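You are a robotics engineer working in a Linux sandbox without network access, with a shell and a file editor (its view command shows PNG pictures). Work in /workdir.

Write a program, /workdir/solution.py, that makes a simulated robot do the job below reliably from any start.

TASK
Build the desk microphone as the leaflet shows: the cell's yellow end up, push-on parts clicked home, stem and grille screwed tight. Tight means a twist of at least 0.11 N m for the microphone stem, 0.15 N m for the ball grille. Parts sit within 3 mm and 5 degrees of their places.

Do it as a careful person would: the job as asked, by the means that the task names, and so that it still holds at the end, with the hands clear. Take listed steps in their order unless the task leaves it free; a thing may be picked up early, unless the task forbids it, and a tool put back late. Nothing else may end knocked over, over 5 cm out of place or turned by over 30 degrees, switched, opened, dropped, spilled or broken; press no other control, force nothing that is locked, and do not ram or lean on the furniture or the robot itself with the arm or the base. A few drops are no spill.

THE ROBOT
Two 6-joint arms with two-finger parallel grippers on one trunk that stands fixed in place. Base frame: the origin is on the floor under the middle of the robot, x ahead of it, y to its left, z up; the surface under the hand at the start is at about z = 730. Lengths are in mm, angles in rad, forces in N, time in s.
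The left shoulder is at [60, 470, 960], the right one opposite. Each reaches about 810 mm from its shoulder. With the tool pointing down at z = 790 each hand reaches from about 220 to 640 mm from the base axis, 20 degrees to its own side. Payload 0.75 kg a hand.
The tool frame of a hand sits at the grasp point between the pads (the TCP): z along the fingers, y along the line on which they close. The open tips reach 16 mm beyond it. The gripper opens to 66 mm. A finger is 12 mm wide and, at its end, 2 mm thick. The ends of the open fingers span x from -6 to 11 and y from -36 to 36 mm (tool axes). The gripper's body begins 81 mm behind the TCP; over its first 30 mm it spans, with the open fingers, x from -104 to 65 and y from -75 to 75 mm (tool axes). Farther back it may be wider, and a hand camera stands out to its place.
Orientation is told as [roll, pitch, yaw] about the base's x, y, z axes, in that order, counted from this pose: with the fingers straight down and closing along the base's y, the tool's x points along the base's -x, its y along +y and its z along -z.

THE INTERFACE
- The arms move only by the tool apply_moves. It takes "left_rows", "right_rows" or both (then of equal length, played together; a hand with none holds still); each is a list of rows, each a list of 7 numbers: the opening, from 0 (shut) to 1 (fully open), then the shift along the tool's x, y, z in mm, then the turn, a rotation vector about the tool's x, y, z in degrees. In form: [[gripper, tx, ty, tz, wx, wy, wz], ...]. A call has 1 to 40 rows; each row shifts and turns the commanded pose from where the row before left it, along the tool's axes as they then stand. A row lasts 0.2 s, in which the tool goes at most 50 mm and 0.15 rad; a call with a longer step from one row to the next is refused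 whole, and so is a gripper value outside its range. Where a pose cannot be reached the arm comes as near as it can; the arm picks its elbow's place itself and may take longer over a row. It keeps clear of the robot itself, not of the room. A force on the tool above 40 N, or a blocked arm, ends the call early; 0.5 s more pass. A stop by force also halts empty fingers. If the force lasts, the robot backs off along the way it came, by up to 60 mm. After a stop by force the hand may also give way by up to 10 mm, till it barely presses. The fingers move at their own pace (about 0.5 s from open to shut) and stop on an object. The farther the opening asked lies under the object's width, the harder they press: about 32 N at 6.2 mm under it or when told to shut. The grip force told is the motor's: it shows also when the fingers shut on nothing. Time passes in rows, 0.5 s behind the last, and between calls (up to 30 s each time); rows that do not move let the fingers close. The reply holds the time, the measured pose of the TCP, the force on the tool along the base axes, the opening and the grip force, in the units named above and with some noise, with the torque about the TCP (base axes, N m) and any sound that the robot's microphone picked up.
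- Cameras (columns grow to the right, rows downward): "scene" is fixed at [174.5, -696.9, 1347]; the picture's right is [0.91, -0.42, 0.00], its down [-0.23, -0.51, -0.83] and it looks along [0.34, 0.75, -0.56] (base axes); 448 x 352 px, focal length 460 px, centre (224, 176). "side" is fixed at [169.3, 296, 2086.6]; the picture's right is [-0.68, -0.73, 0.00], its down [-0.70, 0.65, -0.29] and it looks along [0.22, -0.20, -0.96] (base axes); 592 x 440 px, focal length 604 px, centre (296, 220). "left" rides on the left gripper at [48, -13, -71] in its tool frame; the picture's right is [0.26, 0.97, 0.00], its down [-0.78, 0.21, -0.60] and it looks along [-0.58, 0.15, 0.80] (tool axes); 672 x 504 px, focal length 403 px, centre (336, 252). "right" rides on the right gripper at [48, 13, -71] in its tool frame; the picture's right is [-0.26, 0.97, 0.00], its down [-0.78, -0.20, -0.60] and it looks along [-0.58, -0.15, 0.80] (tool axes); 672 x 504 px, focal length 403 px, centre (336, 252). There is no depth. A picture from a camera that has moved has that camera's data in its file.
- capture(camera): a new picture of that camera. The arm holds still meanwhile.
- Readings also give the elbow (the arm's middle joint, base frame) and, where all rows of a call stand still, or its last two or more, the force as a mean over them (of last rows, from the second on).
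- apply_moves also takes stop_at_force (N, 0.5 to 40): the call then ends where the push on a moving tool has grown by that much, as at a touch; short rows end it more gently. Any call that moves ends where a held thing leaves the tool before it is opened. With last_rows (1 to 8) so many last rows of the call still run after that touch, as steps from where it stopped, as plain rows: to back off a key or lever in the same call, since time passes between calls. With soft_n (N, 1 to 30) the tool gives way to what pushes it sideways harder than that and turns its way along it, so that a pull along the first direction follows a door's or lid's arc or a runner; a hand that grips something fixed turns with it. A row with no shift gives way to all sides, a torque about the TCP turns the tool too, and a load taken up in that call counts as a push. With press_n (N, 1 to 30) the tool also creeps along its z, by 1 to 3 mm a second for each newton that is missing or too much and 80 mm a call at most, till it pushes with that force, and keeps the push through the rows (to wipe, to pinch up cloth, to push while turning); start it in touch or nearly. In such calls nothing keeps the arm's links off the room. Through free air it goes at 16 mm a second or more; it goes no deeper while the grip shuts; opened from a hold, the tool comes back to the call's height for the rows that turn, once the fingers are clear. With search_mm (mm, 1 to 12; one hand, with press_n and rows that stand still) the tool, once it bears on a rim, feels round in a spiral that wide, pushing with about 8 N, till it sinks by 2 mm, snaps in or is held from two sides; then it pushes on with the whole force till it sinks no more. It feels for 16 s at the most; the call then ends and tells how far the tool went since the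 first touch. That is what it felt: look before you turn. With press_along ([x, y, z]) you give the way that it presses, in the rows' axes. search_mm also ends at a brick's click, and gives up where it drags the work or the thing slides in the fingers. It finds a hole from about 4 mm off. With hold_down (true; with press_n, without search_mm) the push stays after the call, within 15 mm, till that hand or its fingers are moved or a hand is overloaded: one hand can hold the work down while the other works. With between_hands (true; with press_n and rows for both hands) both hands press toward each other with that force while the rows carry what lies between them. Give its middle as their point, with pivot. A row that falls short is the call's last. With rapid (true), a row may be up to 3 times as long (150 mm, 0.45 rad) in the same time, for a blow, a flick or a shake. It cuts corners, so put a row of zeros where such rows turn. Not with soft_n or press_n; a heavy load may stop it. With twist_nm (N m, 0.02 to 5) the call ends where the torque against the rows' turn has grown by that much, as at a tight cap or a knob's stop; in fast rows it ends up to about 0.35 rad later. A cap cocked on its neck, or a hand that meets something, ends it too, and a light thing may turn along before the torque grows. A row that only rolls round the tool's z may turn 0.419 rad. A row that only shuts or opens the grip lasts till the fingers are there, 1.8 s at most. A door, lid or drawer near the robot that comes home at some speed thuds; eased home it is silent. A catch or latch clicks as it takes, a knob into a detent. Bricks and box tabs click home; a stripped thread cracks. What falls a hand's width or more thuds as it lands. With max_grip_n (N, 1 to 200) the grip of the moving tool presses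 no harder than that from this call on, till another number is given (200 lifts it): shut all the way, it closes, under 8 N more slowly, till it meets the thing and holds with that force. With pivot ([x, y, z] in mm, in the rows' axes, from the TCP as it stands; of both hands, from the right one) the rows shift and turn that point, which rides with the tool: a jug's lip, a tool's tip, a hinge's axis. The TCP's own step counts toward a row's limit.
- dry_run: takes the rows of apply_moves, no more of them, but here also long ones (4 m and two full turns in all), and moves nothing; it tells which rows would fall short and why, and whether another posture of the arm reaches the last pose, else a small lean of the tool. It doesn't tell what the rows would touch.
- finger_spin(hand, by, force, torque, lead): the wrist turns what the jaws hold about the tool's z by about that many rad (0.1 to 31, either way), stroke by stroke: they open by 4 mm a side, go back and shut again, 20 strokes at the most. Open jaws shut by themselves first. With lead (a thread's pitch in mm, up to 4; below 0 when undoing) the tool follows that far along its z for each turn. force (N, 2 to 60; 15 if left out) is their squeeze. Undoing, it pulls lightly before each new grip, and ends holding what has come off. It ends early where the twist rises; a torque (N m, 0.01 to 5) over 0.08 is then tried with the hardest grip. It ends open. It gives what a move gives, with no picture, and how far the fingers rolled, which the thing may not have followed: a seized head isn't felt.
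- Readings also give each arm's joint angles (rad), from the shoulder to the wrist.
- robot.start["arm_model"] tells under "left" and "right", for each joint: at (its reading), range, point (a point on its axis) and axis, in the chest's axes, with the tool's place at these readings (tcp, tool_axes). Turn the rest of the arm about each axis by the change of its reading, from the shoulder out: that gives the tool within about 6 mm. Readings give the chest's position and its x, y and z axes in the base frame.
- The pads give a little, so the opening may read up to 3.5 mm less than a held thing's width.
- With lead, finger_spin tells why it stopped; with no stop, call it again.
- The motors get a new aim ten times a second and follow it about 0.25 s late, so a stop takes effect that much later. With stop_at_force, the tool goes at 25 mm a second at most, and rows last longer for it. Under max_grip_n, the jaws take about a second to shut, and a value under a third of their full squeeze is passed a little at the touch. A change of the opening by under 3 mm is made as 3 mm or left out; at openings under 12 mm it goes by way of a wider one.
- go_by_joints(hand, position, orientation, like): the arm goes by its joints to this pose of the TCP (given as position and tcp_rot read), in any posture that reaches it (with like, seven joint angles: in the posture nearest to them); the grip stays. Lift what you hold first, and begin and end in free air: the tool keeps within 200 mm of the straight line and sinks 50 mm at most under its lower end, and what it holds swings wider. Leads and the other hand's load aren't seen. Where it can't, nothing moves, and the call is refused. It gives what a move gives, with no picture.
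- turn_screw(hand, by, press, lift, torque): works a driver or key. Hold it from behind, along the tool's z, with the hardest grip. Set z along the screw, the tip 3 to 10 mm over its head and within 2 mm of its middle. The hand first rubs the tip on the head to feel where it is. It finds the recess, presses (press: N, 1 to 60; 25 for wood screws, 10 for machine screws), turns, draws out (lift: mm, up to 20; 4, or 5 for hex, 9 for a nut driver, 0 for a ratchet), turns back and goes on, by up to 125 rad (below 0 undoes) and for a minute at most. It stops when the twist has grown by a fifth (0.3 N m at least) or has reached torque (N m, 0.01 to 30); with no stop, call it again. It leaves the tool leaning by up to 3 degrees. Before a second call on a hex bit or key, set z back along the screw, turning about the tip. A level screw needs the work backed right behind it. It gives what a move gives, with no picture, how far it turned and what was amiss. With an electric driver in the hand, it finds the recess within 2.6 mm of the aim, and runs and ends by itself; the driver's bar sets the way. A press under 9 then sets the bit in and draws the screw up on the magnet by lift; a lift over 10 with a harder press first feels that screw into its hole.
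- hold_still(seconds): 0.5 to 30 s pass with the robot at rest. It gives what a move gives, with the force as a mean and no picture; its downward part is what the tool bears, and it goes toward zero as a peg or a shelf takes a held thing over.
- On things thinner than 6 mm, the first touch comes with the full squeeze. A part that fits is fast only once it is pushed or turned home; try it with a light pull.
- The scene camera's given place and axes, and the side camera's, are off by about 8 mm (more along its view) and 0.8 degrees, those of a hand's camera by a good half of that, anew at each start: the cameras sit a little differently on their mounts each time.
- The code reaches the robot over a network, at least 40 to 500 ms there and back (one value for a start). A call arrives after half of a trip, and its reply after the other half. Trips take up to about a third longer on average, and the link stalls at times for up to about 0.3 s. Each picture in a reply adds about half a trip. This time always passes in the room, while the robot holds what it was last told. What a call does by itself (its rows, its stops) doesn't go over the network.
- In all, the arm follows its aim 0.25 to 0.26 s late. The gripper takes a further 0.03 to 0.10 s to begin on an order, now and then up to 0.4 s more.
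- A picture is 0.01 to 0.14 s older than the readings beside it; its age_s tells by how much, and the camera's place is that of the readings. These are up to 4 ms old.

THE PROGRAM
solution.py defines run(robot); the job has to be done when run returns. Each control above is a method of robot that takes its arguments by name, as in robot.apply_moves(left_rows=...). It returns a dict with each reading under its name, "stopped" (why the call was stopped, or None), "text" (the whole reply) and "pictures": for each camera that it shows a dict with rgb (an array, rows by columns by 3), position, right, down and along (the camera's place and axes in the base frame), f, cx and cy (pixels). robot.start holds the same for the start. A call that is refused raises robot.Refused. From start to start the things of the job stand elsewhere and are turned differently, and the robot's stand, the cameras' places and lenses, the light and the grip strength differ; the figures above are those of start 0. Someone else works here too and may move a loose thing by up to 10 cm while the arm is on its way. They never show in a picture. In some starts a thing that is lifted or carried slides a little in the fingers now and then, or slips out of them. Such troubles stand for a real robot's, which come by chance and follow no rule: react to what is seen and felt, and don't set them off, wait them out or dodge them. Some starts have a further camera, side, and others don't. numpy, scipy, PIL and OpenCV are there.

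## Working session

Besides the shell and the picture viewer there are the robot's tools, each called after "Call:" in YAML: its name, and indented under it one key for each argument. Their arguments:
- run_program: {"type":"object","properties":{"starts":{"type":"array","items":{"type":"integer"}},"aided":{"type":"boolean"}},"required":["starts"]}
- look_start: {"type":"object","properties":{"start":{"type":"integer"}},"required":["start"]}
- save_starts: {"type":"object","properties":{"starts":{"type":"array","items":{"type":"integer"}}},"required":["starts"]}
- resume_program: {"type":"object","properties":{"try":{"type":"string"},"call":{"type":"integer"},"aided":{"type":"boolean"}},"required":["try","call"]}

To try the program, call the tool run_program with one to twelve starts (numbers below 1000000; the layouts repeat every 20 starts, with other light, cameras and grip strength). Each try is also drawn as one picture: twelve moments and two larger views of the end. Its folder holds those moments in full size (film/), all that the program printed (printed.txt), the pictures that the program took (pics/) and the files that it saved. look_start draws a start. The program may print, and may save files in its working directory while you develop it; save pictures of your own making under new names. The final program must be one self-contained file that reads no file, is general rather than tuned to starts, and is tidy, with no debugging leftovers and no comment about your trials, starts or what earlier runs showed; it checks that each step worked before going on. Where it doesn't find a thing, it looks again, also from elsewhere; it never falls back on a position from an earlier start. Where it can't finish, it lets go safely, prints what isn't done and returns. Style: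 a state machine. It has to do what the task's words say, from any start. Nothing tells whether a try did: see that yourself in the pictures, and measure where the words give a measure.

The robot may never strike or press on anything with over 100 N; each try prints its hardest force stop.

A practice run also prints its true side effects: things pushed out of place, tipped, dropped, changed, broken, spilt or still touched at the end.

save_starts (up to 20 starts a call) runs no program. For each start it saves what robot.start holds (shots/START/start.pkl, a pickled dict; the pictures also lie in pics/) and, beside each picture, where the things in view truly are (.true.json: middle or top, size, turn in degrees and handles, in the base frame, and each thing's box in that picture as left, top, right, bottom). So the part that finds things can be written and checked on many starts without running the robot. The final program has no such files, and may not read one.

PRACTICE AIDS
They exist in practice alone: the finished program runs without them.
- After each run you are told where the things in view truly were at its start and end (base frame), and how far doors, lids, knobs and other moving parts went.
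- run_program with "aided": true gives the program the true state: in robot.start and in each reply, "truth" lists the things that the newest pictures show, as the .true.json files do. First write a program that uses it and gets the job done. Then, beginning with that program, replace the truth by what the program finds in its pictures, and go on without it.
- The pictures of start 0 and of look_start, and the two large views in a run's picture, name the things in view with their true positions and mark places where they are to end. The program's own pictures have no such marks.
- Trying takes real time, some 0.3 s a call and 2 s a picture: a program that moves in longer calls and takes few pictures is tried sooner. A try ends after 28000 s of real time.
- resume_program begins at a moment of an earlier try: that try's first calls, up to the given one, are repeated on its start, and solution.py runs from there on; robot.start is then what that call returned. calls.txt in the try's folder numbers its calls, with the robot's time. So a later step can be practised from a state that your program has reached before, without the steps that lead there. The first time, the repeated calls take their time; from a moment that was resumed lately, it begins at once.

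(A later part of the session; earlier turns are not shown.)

```bash
cd /workdir && cat src/k_job.py
```

```text
# ----------------------------------------------------------- state machine

# Poses of the left TCP (x, y, z, and roll, pitch, yaw in degrees); the right hand mirrors them.
CALIBRATION_POSES = ((380, 320, 1060, -25, -50, -15), (280, 270, 880, -25, -30, -20), (400, 80, 880, -5, -35, -55),
                     (400, 60, 1040, -35, 5, -25), (360, 220, 960, 40, 0, -75), (270, 220, 870, 20, -30, -45),
                     (270, 180, 980, 15, -50, -55), (400, 50, 1040, -10, -50, 20))
SURVEY_POSES = ((310, 60, 1030, 0, 20, 0), (350, 230, 1060, 0, 20, -80), (320, 180, 1050, 0, 20, -20),
                (320, 390, 1040, 0, 20, -10), (300, 500, 1030, 0, 20, -20))
POSE_CHANGES = ((0, 0, 0, 0, 0, 0), (10, 35, 15, -5, 0, -5), (-35, 0, 5, 0, 0, 20), (-30, 30, -10, 5, -5, -15))
SEARCH_ORDER = ("barrel", "grille", "stem", "ring", "cap", "cell", "capsule", "knob")
TWIST_READING = {"stem": 0.24, "grille": 0.29}          # N m: the twist asked for, the wrist's friction and a margin
FIRM_PUSH, GRIPPED_PUSH, LEADING_PUSH = 30, 14, 4
MOST_TROUBLES = 9


class Job:
    """Each state is a method that returns the next state, or None when there is no more to do."""

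    def __init__(self, robot):
        self.link = Link(robot)
        self.arms = [Arm(self.link, side) for side in ("left", "right")]
        self.world = self.hands = self.arm = self.name = self.place = None
        self.views, self.done, self.kinds = [], [], ()
        self.troubles, self.visits = Counter(), Counter()
        self.turned, self.tight, self.clicks_due = 0.0, False, 0

    def run(self, state):
        while state:
            try:
                self.visits[state.__name__, self.name] += 1
                if self.visits[state.__name__, self.name] > 2 * MOST_TROUBLES:
                    return self.give_up(f"the {self.name} takes too many tries")
                state = state()
            except Exception as trouble:        # also a computation that fails on a poor picture
                self.troubles[len(self.done)] += 1
                if self.troubles[len(self.done)] > MOST_TROUBLES:
                    return self.give_up(trouble)
                state = self.recover if self.world else self.calibrate

    def use(self, arm):
        """Gives the work to one arm, and takes the other out of its way."""
        self.hands.park(self.world.partner(arm))
        self.arm = arm
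        return arm

    def calibrate(self):
        """Looks at the leaflet and the mat from set postures, high over everything."""
        for arm in self.arms:
            arm.set_opening(FULL_OPENING)
            arm.sweep([left_or_mirrored(arm, *PARK)])
        views = {"leaflet": [], "mat": []}
        for arm in self.arms:
            for subject, poses in (("leaflet", CALIBRATION_POSES), ("mat", SURVEY_POSES)):
                for pose in poses:
                    arm.sweep([left_or_mirrored(arm, *pose)])
                    views[subject].append(arm.look())
            arm.sweep([left_or_mirrored(arm, *PARK)])
        chains, leaflet = calibrate(views["leaflet"])
        self.views, everything = views["mat"], views["mat"] + views["leaflet"]
        for arm in self.arms:
            own = [view for view in everything if view.side == arm.side]
            arm.chain, arm.gain = chains[arm.side], white_balance(own)
            for view in own:
                view.gain = arm.gain
                view.place(arm.chain)
        self.world = World(self.arms, Board(everything, leaflet))
        self.hands = Hands(self.world)
        return self.identify

    def survey(self):
        """Looks over the whole mat again, each time from other places."""
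        change = POSE_CHANGES[sum(self.troubles.values()) % len(POSE_CHANGES)]
        self.views = []
        for arm in self.arms:
            self.use(arm).set_opening(FULL_OPENING)
            for pose in SURVEY_POSES:
                q = left_or_mirrored(arm, *np.add(pose, change))
                if within_limits(q, 0.05) and self.world.space(arm).clearance(q) > 25:
                    self.hands.travel(arm, q)
                    self.views.append(arm.look())
        return self.identify

    def identify(self):
        """Finds the base and all loose parts in the newest views of the mat."""
        world, views, before = self.world, self.views, dict(self.world.things)
        self.views, rigour = [], 1 if self.troubles[len(self.done)] < 3 else 0.7
        self.hands.find_base(views, rigour)
        if before and norm(world.things["base"].middle - before["base"].middle) > 20:
            world.berth = None
        for name in SEARCH_ORDER:
            if name not in world.fitted:
                known = guess = before.get(name)
                if self.visits["offer", name] and not known:
                    guess = Thing(name, world.seat(name, PARTS[name].rests))
                thing = search(name, views, world.board, world.besides(), guess, rigour=1.5 if known else rigour)
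                if thing or known:
                    world.things[name] = thing or known
        missing = [name for name in PARTS if name not in world.things]
        if missing and sum(self.troubles.values()) < 2:
            raise Trouble(f"the {missing[0]} was not found")
        return self.choose

    def choose(self):
        """Decides what comes next: clearing the base's way, drawing it up, or the next part."""
        world = self.world
        if "stem" in world.fitted:
            world.berth = world.stud
        elif world.berth is None:
            world.choose_berth()
        if norm((world.berth - world.stud)[:2]) > 22:
            self.name, self.kinds = world.blocker(), ("stand", "lay")
            return self.fetch if self.name else self.drag
        if len(self.done) == len(PARTS):
            return self.finish
        name = self.name = list(PARTS)[len(self.done)]
        self.kinds = ("seat", "stand", "lay")
        if self.visits["offer", name] and name not in world.fitted and not world.lies_apart(name):      # it may be in
            world.mount(name)
            self.clicks_due += PARTS[name].fixing == "click"
        if name not in world.things:
            raise Trouble(f"the {name} was not found")
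        return self.check if name in world.fitted else self.fetch

    def drag(self):
        """Draws the base to its berth by the stud."""
        world, hands, base = self.world, self.hands, self.world.things["base"]
        lane = np.linspace(world.stud, at_height(world.berth, world.stud[2]), 3) + 4 * UP
        grasp = world.reach(lane, vec(3, 0, FINGER_END), 30, self.arms, without=world.fitted)
        arm = self.use(grasp.arm)
        arm.set_opening(FULL_OPENING)
        hands.find_assembly(hands.inspect(arm, world.stud, grasp.R), "base")
        start, goal = world.stud + 4 * UP, at_height(world.berth, world.stud[2] + 4)
        arm.use_tip(grasp.tip)
        arm.set_opening(grasp.opening)
        hands.come_down(arm, start, grasp.R, 35, 1.5)
        hands.shut_on(arm, "stud", 9, 10)
        way = unit(goal - start)
        for _ in range(25):
            here = arm.pose.p
            if (goal - here) @ way < 4:
                break
            error = start + way * min((here - start) @ way + 30, norm(goal - start)) - here
            arm.glide(arm.goal.p + error * (1, 1, 0.5) * min(1, 30 / norm(error)), pace=6)
        world.shift_assembly(arm.pose.p - start)
        hands.let_go(arm, world.stud[2] + 20)
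        arm.set_opening(FULL_OPENING)
        views = hands.inspect(arm, base.middle, grasp.R, EMPTY_SIGHT + vec(-15, 0, 50))
        turn_to_match(world.assembly, views, world.stud)
        hands.find_assembly(views, "base")
        return self.choose

    def fetch(self):
        """Looks at the part from close by and picks it up."""
        world, hands, name = self.world, self.hands, self.name
        guess = world.things[name]
        grasp = world.plan(guess, self.kinds)
        if grasp is None:
            del world.things[name]
            raise Trouble(f"there is no way to take the {name}")
        world.tried.append(grasp)
        arm = self.use(grasp.arm)
        arm.set_opening(FULL_OPENING)
        views, rigour = hands.inspect(arm, guess.middle, grasp.R), 0.55 if self.troubles[len(self.done)] else 1
        thing = search(name, views, world.board, world.besides(name), guess, 70, rigour)
        if thing is None:
            del world.things[name]
            raise Trouble(f"the {name} is not where it was seen")
        world.things[name], axis = thing, thing.pose.R[:, 2]
        if norm(thing.middle - guess.middle) > 10 or axis @ guess.pose.R[:, 2] < 0.97:
            return self.choose
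        grip = (grasp.point - guess.pose.p) @ guess.pose.R[:, 2]
        yaw = bearing(axis) - bearing(guess.pose.R[:, 2]) if thing.lying else 0
        hands.take(arm, thing, grasp._replace(point=thing.point(grip), R=rot_z(yaw) @ grasp.R))
        held = Thing(name, relative(arm.chain.tool(arm.q), world.things.pop(name).pose))
        point, axis = held.point(grip), held.pose.R[:, 2]
        held.move(point, np.r_[-point[1] * EY, rotvec(swing(axis, unit(axis * (1, 0, 1))))])
        arm.held, world.tried, self.turned, self.tight = held, [], 0.0, False
        hands.watch_held(arm, [arm.look()], 1.2)
        arm.glide(arm.goal.p + 40 * UP)
        return self.carry

    def carry(self):
        """Decides where the held part goes."""
        arm = self.arm
        if not arm.holds():
            raise Trouble(f"the {self.name} has left the hand")
        pads = vec(3, 0, FINGER_END - PARTS[self.name].bite)
        arm.use_tip(arm.held.point((pads - arm.held.pose.p) @ arm.held.pose.R[:, 2]))
        self.place = self.world.destination(arm, arm.held, arm.tip, self.kinds)
        if self.place.kind is None:
            raise Trouble(f"there is no place for the {self.name}")
        return self.offer if self.place.kind == "seat" else self.set_down

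    def set_down(self):
        """Stands or lays the held part on a free spot, to be taken from there in a better way."""
        world, hands, arm, (_, kind, point, R) = self.world, self.hands, self.arm, self.place
        wanted = R @ arm.held.pose.R[:, 2]
        world.used.append((self.name, point))
        hands.travel(arm, arm.joints(point + 40 * UP, R))
        with contextlib.suppress(Trouble):
            hands.watch_held(arm, [arm.look()], 0.4)
        R = swing(R @ arm.held.pose.R[:, 2], wanted) @ R
        depth = -np.min((skin_of([arm.held], 400)[0] - arm.tip) @ R[2])
        point = at_height(point, BOARD_Z + depth)
        hands.hover(arm, point + 37 * UP, R)
        arm.lower(point + 7 * UP, 4.0)
        arm.push(point - 8 * UP, 4)
        thing = Thing(self.name, placed(arm.chain.tool(arm.q), arm.held.pose))
        resting = UP if kind == "stand" else unit(at_height(wanted, 0))
        thing.move(thing.middle, np.r_[0, 0, 0, rotvec(swing(thing.pose.R[:, 2], resting))])
        world.things[self.name] = thing
        hands.let_go(arm, prism_corners(thing)[:, 2].max())
        return self.choose

    def offer(self):
        """Leads the held part onto its place, and pushes it as far home as the grip allows."""
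        world, hands, arm, name, part = self.world, self.hands, self.arm, self.name, PARTS[self.name]
        sight = vec(8, 32, max(arm.held.pose.p[2], FINGER_END) + 45)
        views = hands.inspect(arm, world.seat(name, part.meets).p, self.place.R, sight)
        hands.watch_held(arm, views, 0.4)
        hands.find_assembly(views, part.carrier)
        mouth, axis = world.seat(name, part.meets).p, world.things[part.carrier].pose.R[:, 2]
        R, grip, clicks = swing(self.place.R @ arm.held.pose.R[:, 2], axis) @ self.place.R, arm.tip, self.link.clicks
        arm.use_tip(arm.held.pose.p)
        hands.hover(arm, mouth + 26 * UP, R)
        arm.lower(mouth + 2 * axis)
        height = arm.push(world.seat(name, part.rests).p, LEADING_PUSH, axis, wiggles=4)
        if height > 0.4 * (part.meets - part.rests) and self.link.clicks == clicks:
            arm.relax()
            arm.glide(at_height(arm.goal.p, mouth[2] + 25))
            if self.visits["offer", name] % 3 == 0:
                raise Trouble(f"the {name} does not go onto its place")
            return self.carry
        if part.fixing == "click" and self.link.clicks == clicks or name == "ring":
            most = FIRM_PUSH if name == "barrel" else LEADING_PUSH if name == "ring" else GRIPPED_PUSH
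            arm.push(world.seat(name, part.home - 4).p, most, axis)
        self.clicks_due = max(self.clicks_due, clicks) + (part.fixing == "click")
        arm.use_tip(grip)
        arm.held = None
        world.mount(name)
        if name == "stem":
            return self.screw
        hands.let_go(arm, world.things[name].point(SHAPES[name].height)[2] + part.rests - part.home)
        return self.screw if part.fixing == "screw" else self.check

    def press(self):
        """Clicks the part, and what is under it, home with the finger ends: on its top, or on its shoulder."""
        world, hands, arm, name = self.world, self.hands, self.arm, self.name
        shoulder = {"barrel": 61, "ring": 11}.get(name)
        point = world.things[name].point(shoulder or SHAPES[name].height)
        grasp = world.reach([point], vec(3, 0, FINGER_END), 40 if shoulder else 0, [arm])
        arm.use_tip(grasp.tip)
        arm.set_opening(grasp.opening)
        hands.come_down(arm, point + 4 * UP, grasp.R, 55 if shoulder else 24)
        arm.set_opening(0)
        clicks = self.link.clicks
        arm.push(point - 7 * UP, FIRM_PUSH)
        if self.link.clicks == clicks and self.visits["press", name] > 1:
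            self.clicks_due = clicks
        hands.let_go(arm, world.things[name].point(SHAPES[name].height)[2])
        return self.check

    def screw(self):
        """Screws the part tight.  The other hand keeps the barrel from turning with the grille."""
        world, hands, name, part = self.world, self.hands, self.name, PARTS[self.name]
        thing, arm = world.things[name], self.arm
        holder = world.partner(world.builder) if part.carrier == "barrel" else None
        if holder:
            hands.hold_barrel(self.use(holder))
        if holder or arm.opening > 0:
            arm = self.arm = world.builder if holder else self.use(world.builder)
            grasp = world.reach([thing.point(part.grips[0])], vec(0.5, 0, FINGER_END - part.bite),
                                2 * thing.shape.radius + FINGER_ROOM, [arm], [0])
            arm.set_opening(FULL_OPENING)
            views = hands.inspect(arm, thing.point(part.grips[0]), grasp.R)
            align([thing], views, np.eye(3, 6) * 4, world.besides(name))
            hands.take(arm, thing, grasp._replace(point=thing.point(part.grips[0])))
        for angle in hands.turn_tight(arm, thing, self.turned, TWIST_READING[name]):
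            self.turned += angle
        self.tight = True
        arm.set_opening(arm.width + FINGER_ROOM)
        hands.let_go(arm, thing.point(thing.shape.height)[2])
        if holder:
            hands.leave_barrel(holder)
        return self.check

    def straighten(self):
        """Takes the leaning barrel by its top, its ring or its grille, and swings it upright about its foot."""
        world, hands, arm = self.world, self.hands, self.use(self.arm)
        thing = world.things[{"cell": "barrel", "capsule": "ring"}.get(self.name, self.name)]
        part, foot = PARTS[thing.name], world.things["barrel"].point(2)
        grasp = world.reach([thing.point(part.grips[0])], vec(3, 0, FINGER_END - part.bite),
                            2 * thing.shape.radius + FINGER_ROOM, [arm])
        hands.take(arm, thing, grasp)
        (p, R), closing = arm.pose, grasp.R[:, 1]
        upright = swing(unit(grasp.point + closing * ((p - grasp.point) @ closing) - foot), UP)
        arm.goal = Pose(arm.goal.p, upright @ R)
        for _ in range(4):
            arm.advance(foot + upright @ (p - foot) - UP)
        hands.let_go(arm, world.things[self.name].point(SHAPES[self.name].height)[2])
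        return self.check

    def check(self):
        """Looks whether the part is at its place, and sends it back to be pressed or screwed if need be."""
        world, hands, name, part = self.world, self.hands, self.name, PARTS[self.name]
        top = world.things[name].point(SHAPES[name].height)
        arm = self.use(self.arm)
        grasp = world.reach([top + 40 * UP], vec(3, 0, FINGER_END), FULL_OPENING, [arm])
        arm.set_opening(FULL_OPENING)
        views = hands.inspect(arm, top - 12 * UP, grasp.R)
        if name in ("stem", "barrel"):
            with contextlib.suppress(Trouble):      # if it is gone, the match below shows that too
                hands.find_assembly(views, name)
        else:
            hands.find_assembly(views, part.carrier)
        thing = Thing(name, world.things[name].pose)
        match = align([thing], views, np.diag([1.0, 1.0, 4.0, 0, 0, 0])[:3], world.besides(name))
        offset = thing.pose.p - world.things[name].pose.p
        if merit(match) < 0.85 * LEAST_MERIT[name] or norm(offset[:2]) > 3:
            world.unmount(name)
            self.clicks_due -= part.fixing == "click"
            raise Trouble(f"the {name} is not at its place")
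        if part.fixing == "screw" and not self.tight:
            return self.screw
        if name == "grille":
            hands.find_lean()
        if world.lean > (0.9 if name == "grille" else 3) and self.visits["straighten", name] < 6:
            return self.straighten
        if part.fixing != "screw" and offset[2] > 2.5 or self.link.clicks < self.clicks_due and name != "stem":
            return self.press
        self.done.append(name)
        return self.choose

    def recover(self):
        """Frees both hands; a part that is still held is put down, and then all is looked at anew."""
        for arm in self.arms:
            if not arm.holds():
                arm.held = None
                arm.set_opening(arm.width + FINGER_ROOM)
            arm.relax()
            if self.world.space(arm).clearance(arm.q) < 20:
                level = arm.pose.R[2, 2] > -0.25 and not arm.held
                arm.glide(arm.goal.p + (-65 * arm.goal.R[:, 2] if level else 60 * UP))
        if self.arm and self.arm.held:
            self.kinds = ("stand", "lay")
            return self.carry
        return self.survey

    def finish(self):
        for arm in self.arms:
            self.hands.park(arm)
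        print("The microphone is built.")

    def give_up(self, reason):
        """Puts down what is held, takes the hands away and tells what is left to do."""
            if self.arm and self.arm.holds():
                self.kinds = ("stand", "lay")
                self.carry()
                self.set_down()
        for arm in self.arms:
                if arm.holds():
                    arm.lower(at_height(arm.pose.p, TABLE_Z))
                arm.relax()
                arm.held = None
                arm.set_opening(FULL_OPENING)
                arm.glide(arm.goal.p + 60 * UP)
                if self.hands:
                    self.hands.park(arm)
        print(f"Stopped because {reason}. Not done: {', '.join(name for name in PARTS if name not in self.done)}.")


def run(robot):
    job = Job(robot)
    job.run(job.calibrate)
```

```bash
cd /workdir && cat src/g_search.py && cat src/j_hands.py && cat dev/pegs3.py && sed -n 1,80p dev/l2.py
```

```text
# ------------------------------------------------------------------ search

TRUNK_FRONT, TRUNK_LEVELS = 175.0, (780.0, 800.0, 820.0, 842.0)
LEAST_MERIT = {"base": 0.25, "cap": 0.22, "knob": 0.2, "stem": 0.12, "barrel": 0.13,
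               "cell": 0.22, "ring": 0.22, "capsule": 0.17, "grille": 0.12}
RESTING_TILTS = {"base": (0,), "stem": (0, 90), "barrel": (0, 90), "ring": (0, 90), "grille": (0, 75, 115, 150, 180)}
GRID_STEP = 4.0
GRID = np.stack(np.meshgrid(np.arange(160, 720, GRID_STEP), np.arange(-600, 600, GRID_STEP), indexing="ij"), -1)


def grid_cell(points):
    cells = np.round((points[..., :2] - GRID[0, 0]) / GRID_STEP).astype(int)
    return tuple(np.moveaxis(np.clip(cells, 0, np.array(GRID.shape[:2]) - 1), -1, 0))


def lifted(places, z):
    return np.concatenate([places[..., :2], np.broadcast_to(z, places.shape[:-1])[..., None]], -1)


def seen_as(materials, views, points):
    """For each view: whether it shows these points in the colour of one of the materials."""
    pixels = [view.project(points) for view in views]
    return np.array([view.shows(uv) & (np.max([view.likeness(uv, m) for m in materials], 0) > 0.5)
                     for view, uv in zip(views, pixels)])


class Board:
    """What stays put: the mat's outline, the wooden fittings on it, the leaflet and the robot's trunk."""

    def __init__(self, views, leaflet):
        self.leaflet = leaflet
        bare = cv2.morphologyEx(seen_as([MAT], views, lifted(GRID, BOARD_Z)).any(0).astype(np.uint8),
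                                cv2.MORPH_OPEN, np.ones((2, 2)), anchor=(0, 0))
        _, labels, areas, _ = cv2.connectedComponentsWithStats(cv2.dilate(bare, np.ones((5, 5))))
        mat = (bare > 0) & (labels == 1 + np.argmax(areas[1:, cv2.CC_STAT_AREA]))
        inside = cv2.fillConvexPoly(bare * 0, cv2.convexHull(cv2.findNonZero(mat.astype(np.uint8))), 1)
        self.inset = GRID_STEP * (cv2.distanceTransform(inside, cv2.DIST_L2, 5)
                                  - cv2.distanceTransform(1 - inside, cv2.DIST_L2, 5))
        places = GRID[(self.inset > 12) & ~mat & ~self.behind_leaflet(GRID, 15)]
        columns = lifted(places[:, None] + np.zeros((8, 1)), BOARD_Z + 4.0 * np.arange(8))
        solid = np.cumprod(~seen_as([MAT], views, columns).any(0), 1) > 0
        votes = [seen_as(materials, views, columns[:, 1]).sum(0) for materials in ([WOOD], PART_MATERIALS)]
        wooden = votes[0] > votes[1]
        self.fittings = columns[wooden][solid[wooden]]
        low = lifted(GRID[self.inset > 12], BOARD_Z + 4)
        wood, *rest = (seen_as(materials, views, low).sum(0) for materials in ([WOOD], [MAT], PART_MATERIALS))
        self.bumps = low[wood > np.max(rest, 0).clip(1)]        # where a small peg may stand
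        sheet = np.stack(np.meshgrid(np.arange(-225, 226, 15) - leaflet[1], np.arange(0, 301, 15)), -1).reshape(-1, 2)
        sheet = sheet_points(leaflet[0], sheet)
        self.stand = np.vstack([sheet, lifted(sheet[-31:] + 100 * EX, BOARD_Z)])
        trunk = list(itertools.product([TRUNK_FRONT], range(-600, 601, 15), TRUNK_LEVELS))
        self.points = np.vstack([self.fittings, self.stand, trunk])
        self.rim = lifted(GRID[(self.inset > GRID_STEP) & (self.inset < 7 * GRID_STEP)], BOARD_Z)

    def behind_leaflet(self, points, margin):
        offset = points[..., :2] - self.leaflet
        return (offset[..., 0] > -margin) & (np.abs(offset[..., 1]) < LEAFLET_SIZE[0] / 2 + margin)

    def level(self, points):
        return np.where(self.inset[grid_cell(points)] > -2 * GRID_STEP, BOARD_Z, TABLE_Z)


def attitudes(name):
    """The ways a part can rest: its axes, and the height of its middle over the ground."""
    shape = SHAPES[name]
    for tilt in np.radians(RESTING_TILTS.get(name, (0, 90, 180))):
        lift = np.max((shape.outline - (0, shape.height / 2)) @ (np.sin(tilt), -np.cos(tilt)))
        for yaw in np.radians(range(0, 360, 15 if tilt < 2 else 30)) if np.sin(tilt) > 0.1 else [0]:
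            yield rot_z(yaw) @ rot_y(tilt), lift


def resting_freedom(thing, shift, rise):
    """The likely errors in the pose of a thing that rests on something level."""
    freedom, axis = np.diag(vec(shift, shift, rise, 0, 0, shift / 30)), thing.pose.R[:, 2]
    if thing.name == "grille" and axis[2] < 0:      # on its ball it rests any way round
        return np.diag(vec(shift, shift, rise, shift / 25, shift / 25, shift / 25))
    if thing.lying:
        freedom[3, 3:] = np.cross(UP, axis) * (0.03 if thing.name == "grille" else 0.01)
        return freedom[[0, 1, 2, 3, 5]]
    return freedom[[0, 1, 2, 5] if thing.name == "base" else [0, 1, 2]]


def leaning_freedom(thing, shift, play):
    """The likely errors in the pose of a thing that may lean about its foot."""
    lever = thing.middle - thing.point(2)
    return np.vstack([np.eye(3, 6) * shift, *(play * np.r_[np.cross(axis, lever), axis] for axis in (EX, EY))])


def merit(match):
    return match.edges * match.colour * match.count / (match.count + 30)


def prominence(shape, R, middles, views):
    """How well a shape's colours, and not those around it, show with its middle at each of these points."""
    points, normals, materials = shape.skin(70)
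    weights, sums = np.bincount(materials)[materials] ** -0.5, np.zeros((2, 2, len(middles)))
    for view in views:
        near = np.flatnonzero((np.abs(view.project(middles) - view.centre) < view.centre + 40).all(-1))
        facing = unit(view.eye.p - middles[near]) @ R @ normals.T
        for tally, push, weight in zip(sums, (0, 6), (facing, 0.35 - np.abs(facing))):
            place, point = np.nonzero(weight > 0)
            offsets = (points + normals * push - UP * shape.height / 2) @ R.T
            uv = view.project(middles[near[place]] + offsets[point])
            weight = weight[place, point] * weights[point] * view.shows(uv)
            tally += [np.bincount(near[place], w, len(middles))
                      for w in (weight * view.likeness(uv, materials[point]), weight)]
    inside, around = sums[:, 0] / (sums[:, 1] + vec(0.05, 0.002)[:, None] * weights.sum())
    return inside - 0.7 * around + 0.1 * (R[2, 2] > 0.9)


def candidates(name, views, grounds, most):
    """The distinct poses at these points of the ground in which the part stands out best: `most` of each attitude."""
    shape, found, chosen = SHAPES[name], [], {1: [], 0: [], -1: []}
    coarse = grounds[(grounds[:, :2] % (2 * GRID_STEP) == 0).all(1)]
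    for R, lift in attitudes(name):
        best = coarse[np.argsort(-prominence(shape, R, coarse + UP * lift, views))[:12]]
        middles = grounds[(np.abs(grounds[:, None] - best) <= GRID_STEP).all(2).any(1)] + UP * lift
        found += [(score, middle, R) for score, middle in zip(prominence(shape, R, middles, views), middles)
                  if score > 0.2]
    for _, middle, R in sorted(found, key=lambda entry: -entry[0]):
        alike = chosen[round(R[2, 2])]
        if len(alike) < most and all(norm(middle - other.middle) > shape.radius or R[:, 2] @ other.pose.R[:, 2] < 0.8
                                     for other in alike):
            alike.append(Thing(name, Pose(middle - R[:, 2] * shape.height / 2, R)))
    return sum(chosen.values(), [])


def turn_to_match(things, views, pivot):
    """Turns the base, with what is fitted on it, about a point till it matches the pictures best."""
    def place(yaw):
        for thing, start in zip(things, starts):
            thing.pose = start
            thing.move(pivot, vec(0, 0, 0, 0, 0, yaw))

    def colour(yaw):
        place(yaw)
        skins = [(view, *skin_in_sight(things, view, [])) for view in views]
        return sum(view.likeness(view.project(points), materials) @ weights
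                   for view, points, materials, weights in skins) / (sum(skin[3].sum() for skin in skins) + 1e-6)

    def fit(yaw):
        place(yaw)
        return merit(align(things, views, resting_freedom(things[0], 3, 2), (), (3, 1.5)))

    starts, yaws = [thing.pose for thing in things], np.radians(range(0, 360, 5))
    colours = np.array([colour(yaw) for yaw in yaws])
    peaks = colours * (colours == maximum_filter1d(colours, 7, mode="wrap"))
    fit(max(yaws[np.argsort(-peaks)[:3]], key=fit))


def likely_grounds(name, views, board, others):
    """The points of the mat, the table or the base's top over which the part's colours show."""
    grounds, shape = lifted(GRID, board.level(GRID)), SHAPES[name]
    own = seen_as(set(shape.materials), views, grounds + UP * min(shape.radius, shape.height) * 0.8).sum(0)
    shown = np.sum([view.shows(view.project(grounds)) for view in views], 0)
    likely = cv2.dilate((3 * own > shown).astype(np.uint8), np.ones((9, 9) if name == "ring" else (3, 3))) > 0
    likely &= ~board.behind_leaflet(GRID, 8) & (board.inset > -130) & (GRID[..., 0] > GRID[board.inset > 0, 0].min())
    for base in (other for other in others if other.name == "base"):
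        gap = norm(GRID - base.pose.p[:2]) - base.shape.radius
        grounds[gap < -7, 2] = base.point(base.shape.height)[2]
        likely = (gap < -7) | likely & (gap > 7)
    return grounds[likely]


def without(solids, views):
    """Copies of the views in which these clouds of points are masked."""
    views = [copy.copy(view) for view in views]
    for view, points in itertools.product(views, solids):
        ahead = (points - view.eye.p) @ view.eye.R[:, 2] > 40
        if ahead.any():
            view.cover(points[ahead])
    return views


def search(name, views, board, others, guess=None, reach=np.inf, rigour=1.0):
    """Looks for a resting part, within reach of where it is guessed to be; None if nothing matches."""
    def rate(thing, shift, blurs):
        match = align([thing], views, resting_freedom(thing, shift, 2), others, blurs)
        levels = vec(board.level(thing.middle), BOARD_Z, BOARD_Z + SHAPES["base"].height)
        afloat = np.abs(skin_of([thing], 400)[0][:, 2].min() - levels).min()
        upright = thing.pose.R[2, 2]
        expected = guess is not None and abs(upright - guess.pose.R[2, 2]) < 0.3
        return merit(match) * (1 + 0.15 * upright + 0.2 * expected) / (1 + (max(0, afloat - 2.5) / 5) ** 2)

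    unexplained = without([board.stand, *(skin_of([other], 200)[0] for other in others)], views)
    grounds = likely_grounds(name, unexplained, board, others)
    if guess:
        grounds = grounds[norm((grounds - guess.middle)[:, :2]) < reach]
    low = grounds[:, 2] <= BOARD_Z
    things = candidates(name, unexplained, grounds[low], 4) + candidates(name, views, grounds[~low], 1)
    things += [Thing(name, guess.pose)] if guess else []
    things = sorted(things, key=lambda thing: -rate(thing, 3.5, (4, 2, 1.5)))[:3]
    for thing in [thing for thing in things if thing.lying][:1]:
        things.append(Thing(name, thing.pose))
        things[-1].move(thing.middle, vec(0, 0, 0, 0, 0, np.pi))
    rating, best = max(((rate(thing, 1.5, (2, 1)), thing) for thing in things),
                       key=lambda entry: entry[0], default=(0, None))
    return best if rating > rigour * LEAST_MERIT[name] else None


# ------------------------------------------------------------------ skills

THREAD_TURN, THREAD_PITCH, STROKE = 6 * np.pi, 1.5, 2.8
EMPTY_SIGHT = vec(-18, 38, 100)          # where an empty hand has a thing to look at it (tool axes)


class Hands:
    """What the states are made of: going, looking, taking hold and letting go."""

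    def __init__(self, world):
        self.world = world

    def travel(self, arm, q):
        if np.abs(q - arm.q).max() > 0.02:
            arm.sweep(self.world.space(arm).route(arm.q, q, left_or_mirrored(arm, *PARK)))

    def park(self, arm):
        if np.abs(left_or_mirrored(arm, *PARK) - arm.q).max() > 0.1:
            self.travel(arm, left_or_mirrored(arm, *PARK))

    def inspect(self, arm, target, R, sight=EMPTY_SIGHT):
        """Views of a point from two sides: with the point at `sight` in the tool, and at its mirror image."""
        space, views = self.world.space(arm), []
        inward = unit(at_height(arm.chain.shoulder - target, 0))
        for side in (1, -1):
            for share, lift, pull in itertools.product((1, 0.5, 0), (0, 25, 60), (0, 30, 60)):
                q = arm.chain.joints(target + lift * UP + pull * inward - R @ (sight * (1, side * share, 1)), R)
                if within_limits(q, 0.05) and q[2] > 0.45 and q[4] > 0.12 and space.clearance(q) > 14:
                    self.travel(arm, q)
                    views.append(arm.look())
                    break
        if not views:
            raise Trouble(f"the {arm.side} hand cannot get to where it should look")
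        return views

    def find_base(self, views, rigour):
        """Looks for the base, with what is fitted on it, all over the mat."""
        def rate(base):
            world.things["base"] = base
            world.restack()
            turn_to_match(world.assembly, views, base.middle)
            return merit(align(world.assembly, views, resting_freedom(base, 1.5, 2), (), (2, 1))), base

        world = self.world
        bases = candidates("base", views, likely_grounds("base", views, world.board, []), 2)
        bases += [Thing("base", world.things["base"].pose)] if "base" in world.things else []
        rating, base = max(map(rate, bases), key=lambda entry: entry[0], default=(0, None))
        if rating < rigour * LEAST_MERIT["base"]:
            raise Trouble("the base was not found")
        world.things = {"base": base}
        world.restack()

    def find_assembly(self, views, carrier):
        """Corrects the pose of the base, and then that of the stem or the barrel, which may lean on it."""
        world, names = self.world, self.world.fitted
        world.restack()
        firm = [name for name in names if name in ("base", "cap", "knob", "stem")]
        match = align(world.assembly[:len(firm)], views, resting_freedom(world.things["base"], 3, 2),
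                      world.besides(*firm))
        world.restack()
        if carrier != "base":
            upper = world.assembly[names.index(carrier):]
            shift, play = 0.6 if merit(match) > 0.2 else 2.5, 0.05 if carrier == "barrel" else 0.01
            others = world.besides(*(thing.name for thing in upper))
            match = align(upper, views, leaning_freedom(upper[0], shift, play), others, (6, 3, 1.5, 1))
        if merit(match) < 0.8 * LEAST_MERIT[carrier]:
            raise Trouble(f"the {carrier} is not where it was")

    def find_lean(self):
        """Looks at the microphone from both sides, and measures how the barrel leans on the stem."""
        world, views = self.world, []
        world.restack()
        firm, upper = world.assembly[:4], world.assembly[4:]
        for arm in world.arms:
            self.park(world.partner(arm))
            arm.set_opening(FULL_OPENING)
            target = upper[0].point(20)
            R = tool_axes(pitch=-20, yaw=np.degrees(bearing(target - arm.chain.shoulder)))
            views += self.inspect(arm, target, R, vec(-85, 30, 125))
        for view in views:
            seen = [Thing(thing.name, thing.pose) for thing in firm]
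            align(seen, [view], np.diag([2, 2, 2, 0.01, 0.01, 0.01]), upper, (4, 2, 1, 1))
            view.eye = placed(firm[0].pose, relative(seen[0].pose, view.eye))
        match = align(upper, views, leaning_freedom(upper[0], 0.2, 0.05), firm, (6, 3, 1.5, 1))
        if merit(match) < LEAST_MERIT["barrel"]:
            raise Trouble("the barrel is not where it was")

    def watch_held(self, arm, views, play):
        """Corrects the pose of the held thing in the hand, which may be off by `play` or have slid."""
        def fit(freedom, blurs):
            thing = Thing(arm.held.name, arm.held.pose)
            match = align([thing], [view.from_tool() for view in views], freedom, (), blurs)
            return match.edges + 0.7 * match.colour, match, thing

        lever = arm.held.middle - arm.tip
        firm = fit(np.diag([play, play, 0.4, 0.01, 0.012, 0.01]), (3, 2, 1))
        slid = fit(np.array([[*(views[0].tool.R[2] * 5), 0, 0, 0], [1.5, 0, 0, 0, 0, 0], [0, play, 0, 0, 0, 0],
                             [0, 0, 0, 0.01, 0, 0], 0.1 * np.r_[np.cross(EY, lever), EY]]), (6, 3, 1.5, 1))
        _, match, thing = slid if slid[0] > firm[0] + 0.08 else firm
        if match.edges < 0.22:
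            raise Trouble(f"the {thing.name} does not sit in the hand as it should")
        arm.held = thing
        for view in views:
            view.cover(view.tool.p + skin_of([arm.held], 200)[0] @ view.tool.R.T)

    def hover(self, arm, point, R):
        self.travel(arm, arm.joints(point, R))
        arm.goal = Pose(point, R)

    def come_down(self, arm, point, R, height, tolerance=0.7):
        """Goes to this height over a point, and from there down onto it."""
        self.hover(arm, point + UP * height, R)
        if arm.lower(point, tolerance) > 2.5:
            raise Trouble(f"the {arm.side} hand met something on its way down")

    def shut_on(self, arm, name, least, most, squeeze=200):
        arm.set_opening(0, squeeze)
        if not least - 7 < arm.width < most + 2:
            raise Trouble(f"the {arm.side} hand has not got hold of the {name}")

    def take(self, arm, thing, grasp):
        """Shuts the fingers on a thing as the grasp says."""
        arm.use_tip(grasp.tip)
        arm.set_opening(grasp.opening)
        self.come_down(arm, grasp.point, grasp.R, prism_corners(thing)[:, 2].max() - grasp.point[2] + 28, 1.0)
        width = thing.shape.width((grasp.point - thing.pose.p) @ thing.pose.R[:, 2])
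        self.shut_on(arm, thing.name, width, 2 * thing.shape.radius)

    def let_go(self, arm, top):
        """Opens the fingers and lifts them over this level."""
        arm.relax()
        arm.held = None
        arm.set_opening(arm.width + FINGER_ROOM + 2)
        ends = arm.chain.tool(arm.q)
        arm.glide(arm.goal.p + UP * max(top + 25 - (ends.p + ends.R[:, 2] * FINGER_END)[2], 25), pace=12)

    def hold_barrel(self, arm):
        """Takes the barrel from the side, low enough for the other hand to turn over it."""
        world, tip = self.world, vec(2, 0, 2)
        point = world.things["barrel"].point(32)
        space = Space(arm.chain, world.points(axis=point), FULL_OPENING)
        cost, R = space.posture([Pose(point, tool_axes(pitch=-82))], tip, range(0, 360, 10))
        if cost == np.inf:
            raise Trouble(f"the {arm.side} hand cannot get at the barrel")
        arm.set_opening(FULL_OPENING)
        self.find_assembly(self.inspect(arm, point, R, vec(-5, 25, 85)), "barrel")
        point = world.things["barrel"].point(32)
        arm.use_tip(tip)
        self.travel(arm, arm.joints(point - 55 * R[:, 2], R))
        for distance in (40, 28, 18, 10, 5, 2, 0):
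            arm.advance(point - distance * R[:, 2])
        self.shut_on(arm, "barrel", 31, 32, squeeze=22)
        arm.relax()

    def leave_barrel(self, arm):
        arm.set_opening(FULL_OPENING)
        arm.relax()
        arm.glide(arm.goal.p - 65 * arm.goal.R[:, 2], pace=12)

    def turn_tight(self, arm, thing, turned, twist):
        """Turns a part down its thread, stroke by stroke, till the wrist reads this twist; yields each step."""
        arm.use_tip(vec(0.5, 0, arm.tip[2]))
        point, tight = at_height(thing.pose.p, arm.pose.p[2]), 0
        arm.bear(at_height(point, arm.goal.p[2]), 3)
        while tight < 3:
            ahead = THREAD_TURN - 0.5 - turned
            if ahead < -3 * np.pi:
                raise Trouble(f"the {thing.name} does not come tight")
            room = STROKE - arm.chain.sign * arm.aim[5]
            if room < 0.05 or ahead < 0.1 and room < 0.4 and not tight:
                self.take_anew(arm, thing, point)
                continue
            angle = 0.015 if tight else min(room, max(min(ahead, 1.5), 0.04 if ahead > -1.2 else 0.2))
            arm.roll(angle)
            point[2] -= angle * THREAD_PITCH / (2 * np.pi)
            turned += angle
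            tight = tight + 1 if arm.reading("wrist_torque")[2] > twist else 0
            yield angle

    def take_anew(self, arm, thing, point):
        """Lets a screwed part go, turns the wrist back, and takes the part again at this point."""
        width = arm.width
        arm.set_opening(width + FINGER_ROOM)
        arm.glide(at_height(point, arm.goal.p[2] + 7))
        arm.roll(-STROKE - arm.chain.sign * arm.aim[5], pace=0.4)
        arm.lower(point, 1.0)
        self.shut_on(arm, thing.name, width, width + 2)
exec(open('/workdir/dev/l2.py').read())
import sys,glob
from multiprocessing import Pool
def one(run):
    cv2.setNumThreads(1)
    try:
        S=pickle.load(open(f'/workdir/runs/{run}/snaps.pkl','rb'))
        k=min(k for k in S if S[k][0]=='choose'); job=loadsnap(S[k][1]); W=job.world
        vs=[v for v in runviews(run,job) if v.i<=62]
        if len(vs)<26: return None
    except Exception as e: return f"{run} skipped: {e!r}"
    W.board=B=Board(vs,W.board.leaflet); W.choose_berth(); bumps=B.bumps; out=[]
    for b in (np.zeros((0,3)),bumps):
        B.bumps=b
        sp=[W.spots(W.builder,W.things[n]) for n in ('knob','stem','barrel') if n in W.things]
        out.append((min(len(s) for s in sp),round(max(s[0][0] for s in sp),2),int(min(norm((bumps-p)[:,:2]).min() for s in sp for _,p in s[:6]))))
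    return f'{run} bumps {len(bumps)}  (spots, best nuisance, nearest bump of six best) before {out[0]} after {out[1]}'
runs=sorted(os.path.basename(os.path.dirname(f)) for f in glob.glob('/workdir/runs/*/snaps.pkl') if f.split('/')[3]>='037')
with Pool(2) as p:
    for r in p.imap(one,runs):
        if r: print(r,flush=True)
import os; os.environ["OMP_NUM_THREADS"]="1"; os.environ["OPENBLAS_NUM_THREADS"]="1"
exec(open('/workdir/dev/ld.py').read()); exec(open('/workdir/dev/trace.py').read().split("class DBG")[0])
exec(open('/workdir/dev/ov.py').read().replace('from old import *',''))
def snap(run,call):
    s=pickle.load(open(f'/workdir/runs/{run}/snaps.pkl','rb')); return loadsnap(s[call][1])
def runviews(run,job):
    vs=getviews(getlog(run),{a.side:a.chain for a in job.arms})
    for v in vs: v.gain=[a.gain for a in job.arms if a.side==v.side][0]
    return vs
```

```bash
cd /workdir && ls && ls dev | head -200 && ls tries 2>/dev/null | tail -20; cat src/f_things.py
```

```text
dev
pics
runs
shots
solution.py
src
start0
v
after.py
before.py
cal.pkl
cal24.pkl
cellpic.py
clean_060.py
clean_068.py
close_barrel.pkl
close_cap.pkl
close_capsule.pkl
close_cell.pkl
close_grille.pkl
close_knob.pkl
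close_ring.pkl
close_stem.pkl
col.pkl
col.py
design.py
design2.py
drift.py
ed.py
fing.py
fit24.pkl
fits.pkl
fuzz.py
geo.py
gfit.py
gfit2.py
grasps.py
kin.py
l2.py
lay.py
ld.py
leaf.py
leaf1.py
leaf2.py
leaf3.py
leaf4.py
leaf5.py
leaf6.py
leaf7.py
leafpose.pkl
lean.pkl
lib0.py
lib1.py
lib2.py
lib3.py
mem.py
mk.sh
mont.py
old.py
ov.py
path.py
pegs.py
pegs2.py
pegs3.py
plansim.py
plot.py
probe.py
prof.py
prof2.py
rolled.txt
seq.py
src_ctx1
src_ctx2
src_ctx3
src_ctx4
src_ctx5
src_ctx6
src_ctx7
stest.py
sum.sh
surveys.py
t.py
tex.pkl
trace.py
tune.py
wrap.py
x_1.py
x_10.py
x_11.py
x_12.py
x_13.py
x_14.py
x_15.py
x_16.py
x_17.py
x_2.py
x_20.py
x_21.py
x_22.py
x_23.py
x_3.py
x_30.py
x_31.py
x_32.py
x_33.py
x_34.py
x_4.py
x_40.py
x_5.py
x_6.py
x_7.py
x_8.py
x_9.py
x_cal.py
x_geo.py
x_watch.py


# ------------------------------------------------------------------ things

POSTS = {"stud": vec(22, 0, 24), "talk post": vec(-24, -28, 24), "gain post": vec(-24, 28, 24)}


class Thing:
    """A part at a pose: the middle of its bottom, and its axes with z toward its top."""

    def __init__(self, name, pose):
        self.name, self.shape, self.pose = name, SHAPES[name], pose

    def point(self, height):
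        return self.pose.p + self.pose.R[:, 2] * height

    @property
    def middle(self):
        return self.point(self.shape.height / 2)

    @property
    def lying(self):
        return abs(self.pose.R[2, 2]) < 0.98

    @property
    def pieces(self):
        p, R = self.pose
        posts = POSTS.items() if self.name == "base" else ()
        return [self] + [Thing(name, Pose(p + R @ place, R)) for name, place in posts]

    def move(self, pivot, motion):
        """Shifts by motion[:3] and turns by motion[3:] about the pivot."""
        R = turn(motion[3:])
        self.pose = Pose(pivot + motion[:3] + R @ (self.pose.p - pivot), R @ self.pose.R)


def pieces_of(things):
    return [piece for thing in things for piece in thing.pieces]


def in_sight(points, view, things):
    """Which points the view shows, with these things and the fingers in the way."""
    seen = view.shows(view.project(points))
    for piece in pieces_of(things):
        p, R = piece.pose
        seen[seen] = ~piece.shape.hides((points[seen] - p) @ R, (view.eye.p - p) @ R)
    return seen


def edges_in_sight(things, view, others):
    """Points on the things' visible edges, and the edges' normals in the picture (doubled angle)."""
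    points, directions = [], []
    for piece in pieces_of(things):
        p, R = piece.pose
        spacing = norm(view.eye.p - piece.middle) / view.focal * np.clip(piece.shape.radius / 3, 2, 8)
        local = piece.shape.edges((view.eye.p - p) @ R, spacing)
        points.append(p + local[0] @ R.T)
        directions.append(local[1] @ R.T)
    points, directions = np.vstack(points), np.vstack(directions)
    seen = in_sight(points, view, [*things, *others])
    du, dv = unit(view.project(points[seen] + directions[seen]) - view.project(points[seen])).T
    return points[seen], np.c_[dv * dv - du * du, -2 * du * dv]


def skin_of(things, count):
    """About `count` points on each piece: places, normals, materials, and weights that favour small patches."""
    skins = []
    for piece in pieces_of(things):
        points, normals, materials = piece.shape.skin(count if piece in things else count // 5)
        p, R = piece.pose
        skins.append((p + points @ R.T, normals @ R.T, materials, np.bincount(materials)[materials] ** -0.5))
    return [np.concatenate(column) for column in zip(*skins)]


def skin_in_sight(things, view, others):
    points, normals, materials, weights = skin_of(things, 200)
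    weights = weights * np.sum(normals * unit(view.eye.p - points), -1)
    seen = (weights > 0) & ((materials != MIRROR) | (normals[:, 2] > 0.5))
    seen[seen] = in_sight(points[seen], view, [*things, *others])
    return points[seen], materials[seen], weights[seen]


Match = namedtuple("Match", "edges colour count")       # shares of edges and colours met, edge points seen


def align(things, views, freedom, others=(), blurs=(4, 2, 1)):
    """Moves the things as one till their edges and colours meet those in the pictures.

    freedom: rows of likely motions, each a shift and a turn about the first thing's middle.
    """
    def local(points):
        return (points - pivot - (best @ freedom)[:3]) @ turn((best @ freedom)[3:])

    random, pivot, starts = np.random.default_rng(0), things[0].middle, [thing.pose for thing in things]
    best, spread = np.zeros(len(freedom)), np.eye(len(freedom))
    tint = 2 if any(thing.name == "grille" for thing in things) else 1      # its mesh is full of grey edges
    for blur in blurs:
        sights = [(view, *edges_in_sight(things, view, others), *skin_in_sight(things, view, others)) for view in views]
        sights = [(view, local(rim), normals, local(skin), materials, weights)
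                  for view, rim, normals, skin, materials, weights in sights if len(rim) and len(skin)]
        count, weight = sum(len(sight[1]) for sight in sights), sum(sight[5].sum() for sight in sights)
        if count < 15:
            return Match(0.0, 0.0, count)
        for _ in range(5):
            trials = np.vstack([best, random.multivariate_normal(best, spread, 50 * len(best))])
            motions = trials @ freedom
            turns = Rotation.from_rotvec(motions[:, 3:]).as_matrix().transpose(0, 2, 1)
            shifts, edges, colour = (pivot + motions[:, :3])[:, None], 0, 0
            for view, rim, normals, skin, materials, weights in sights:
                field = sample(view.edge_field(blur, tint), view.project(rim @ turns + shifts))
                edges = edges + np.einsum("tnc,nc->t", field, normals) / count
                colour = colour + view.likeness(view.project(skin @ turns + shifts), materials) @ weights / weight
            merit = min(0.5 * count, 100) * (edges + 0.7 * colour) - 0.5 * norm(trials) ** 2
            order = np.argsort(-merit)[:8 * len(best)]
            best, match = trials[order[0]], Match(edges[order[0]], colour[order[0]], count)
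            spread = (trials[order] - best).T @ (trials[order] - best) / len(order)
        spread = spread * 4 + np.eye(len(best)) * 0.002
        for thing, start in zip(things, starts):
            thing.pose = start
            thing.move(pivot, best @ freedom)
    return match
```

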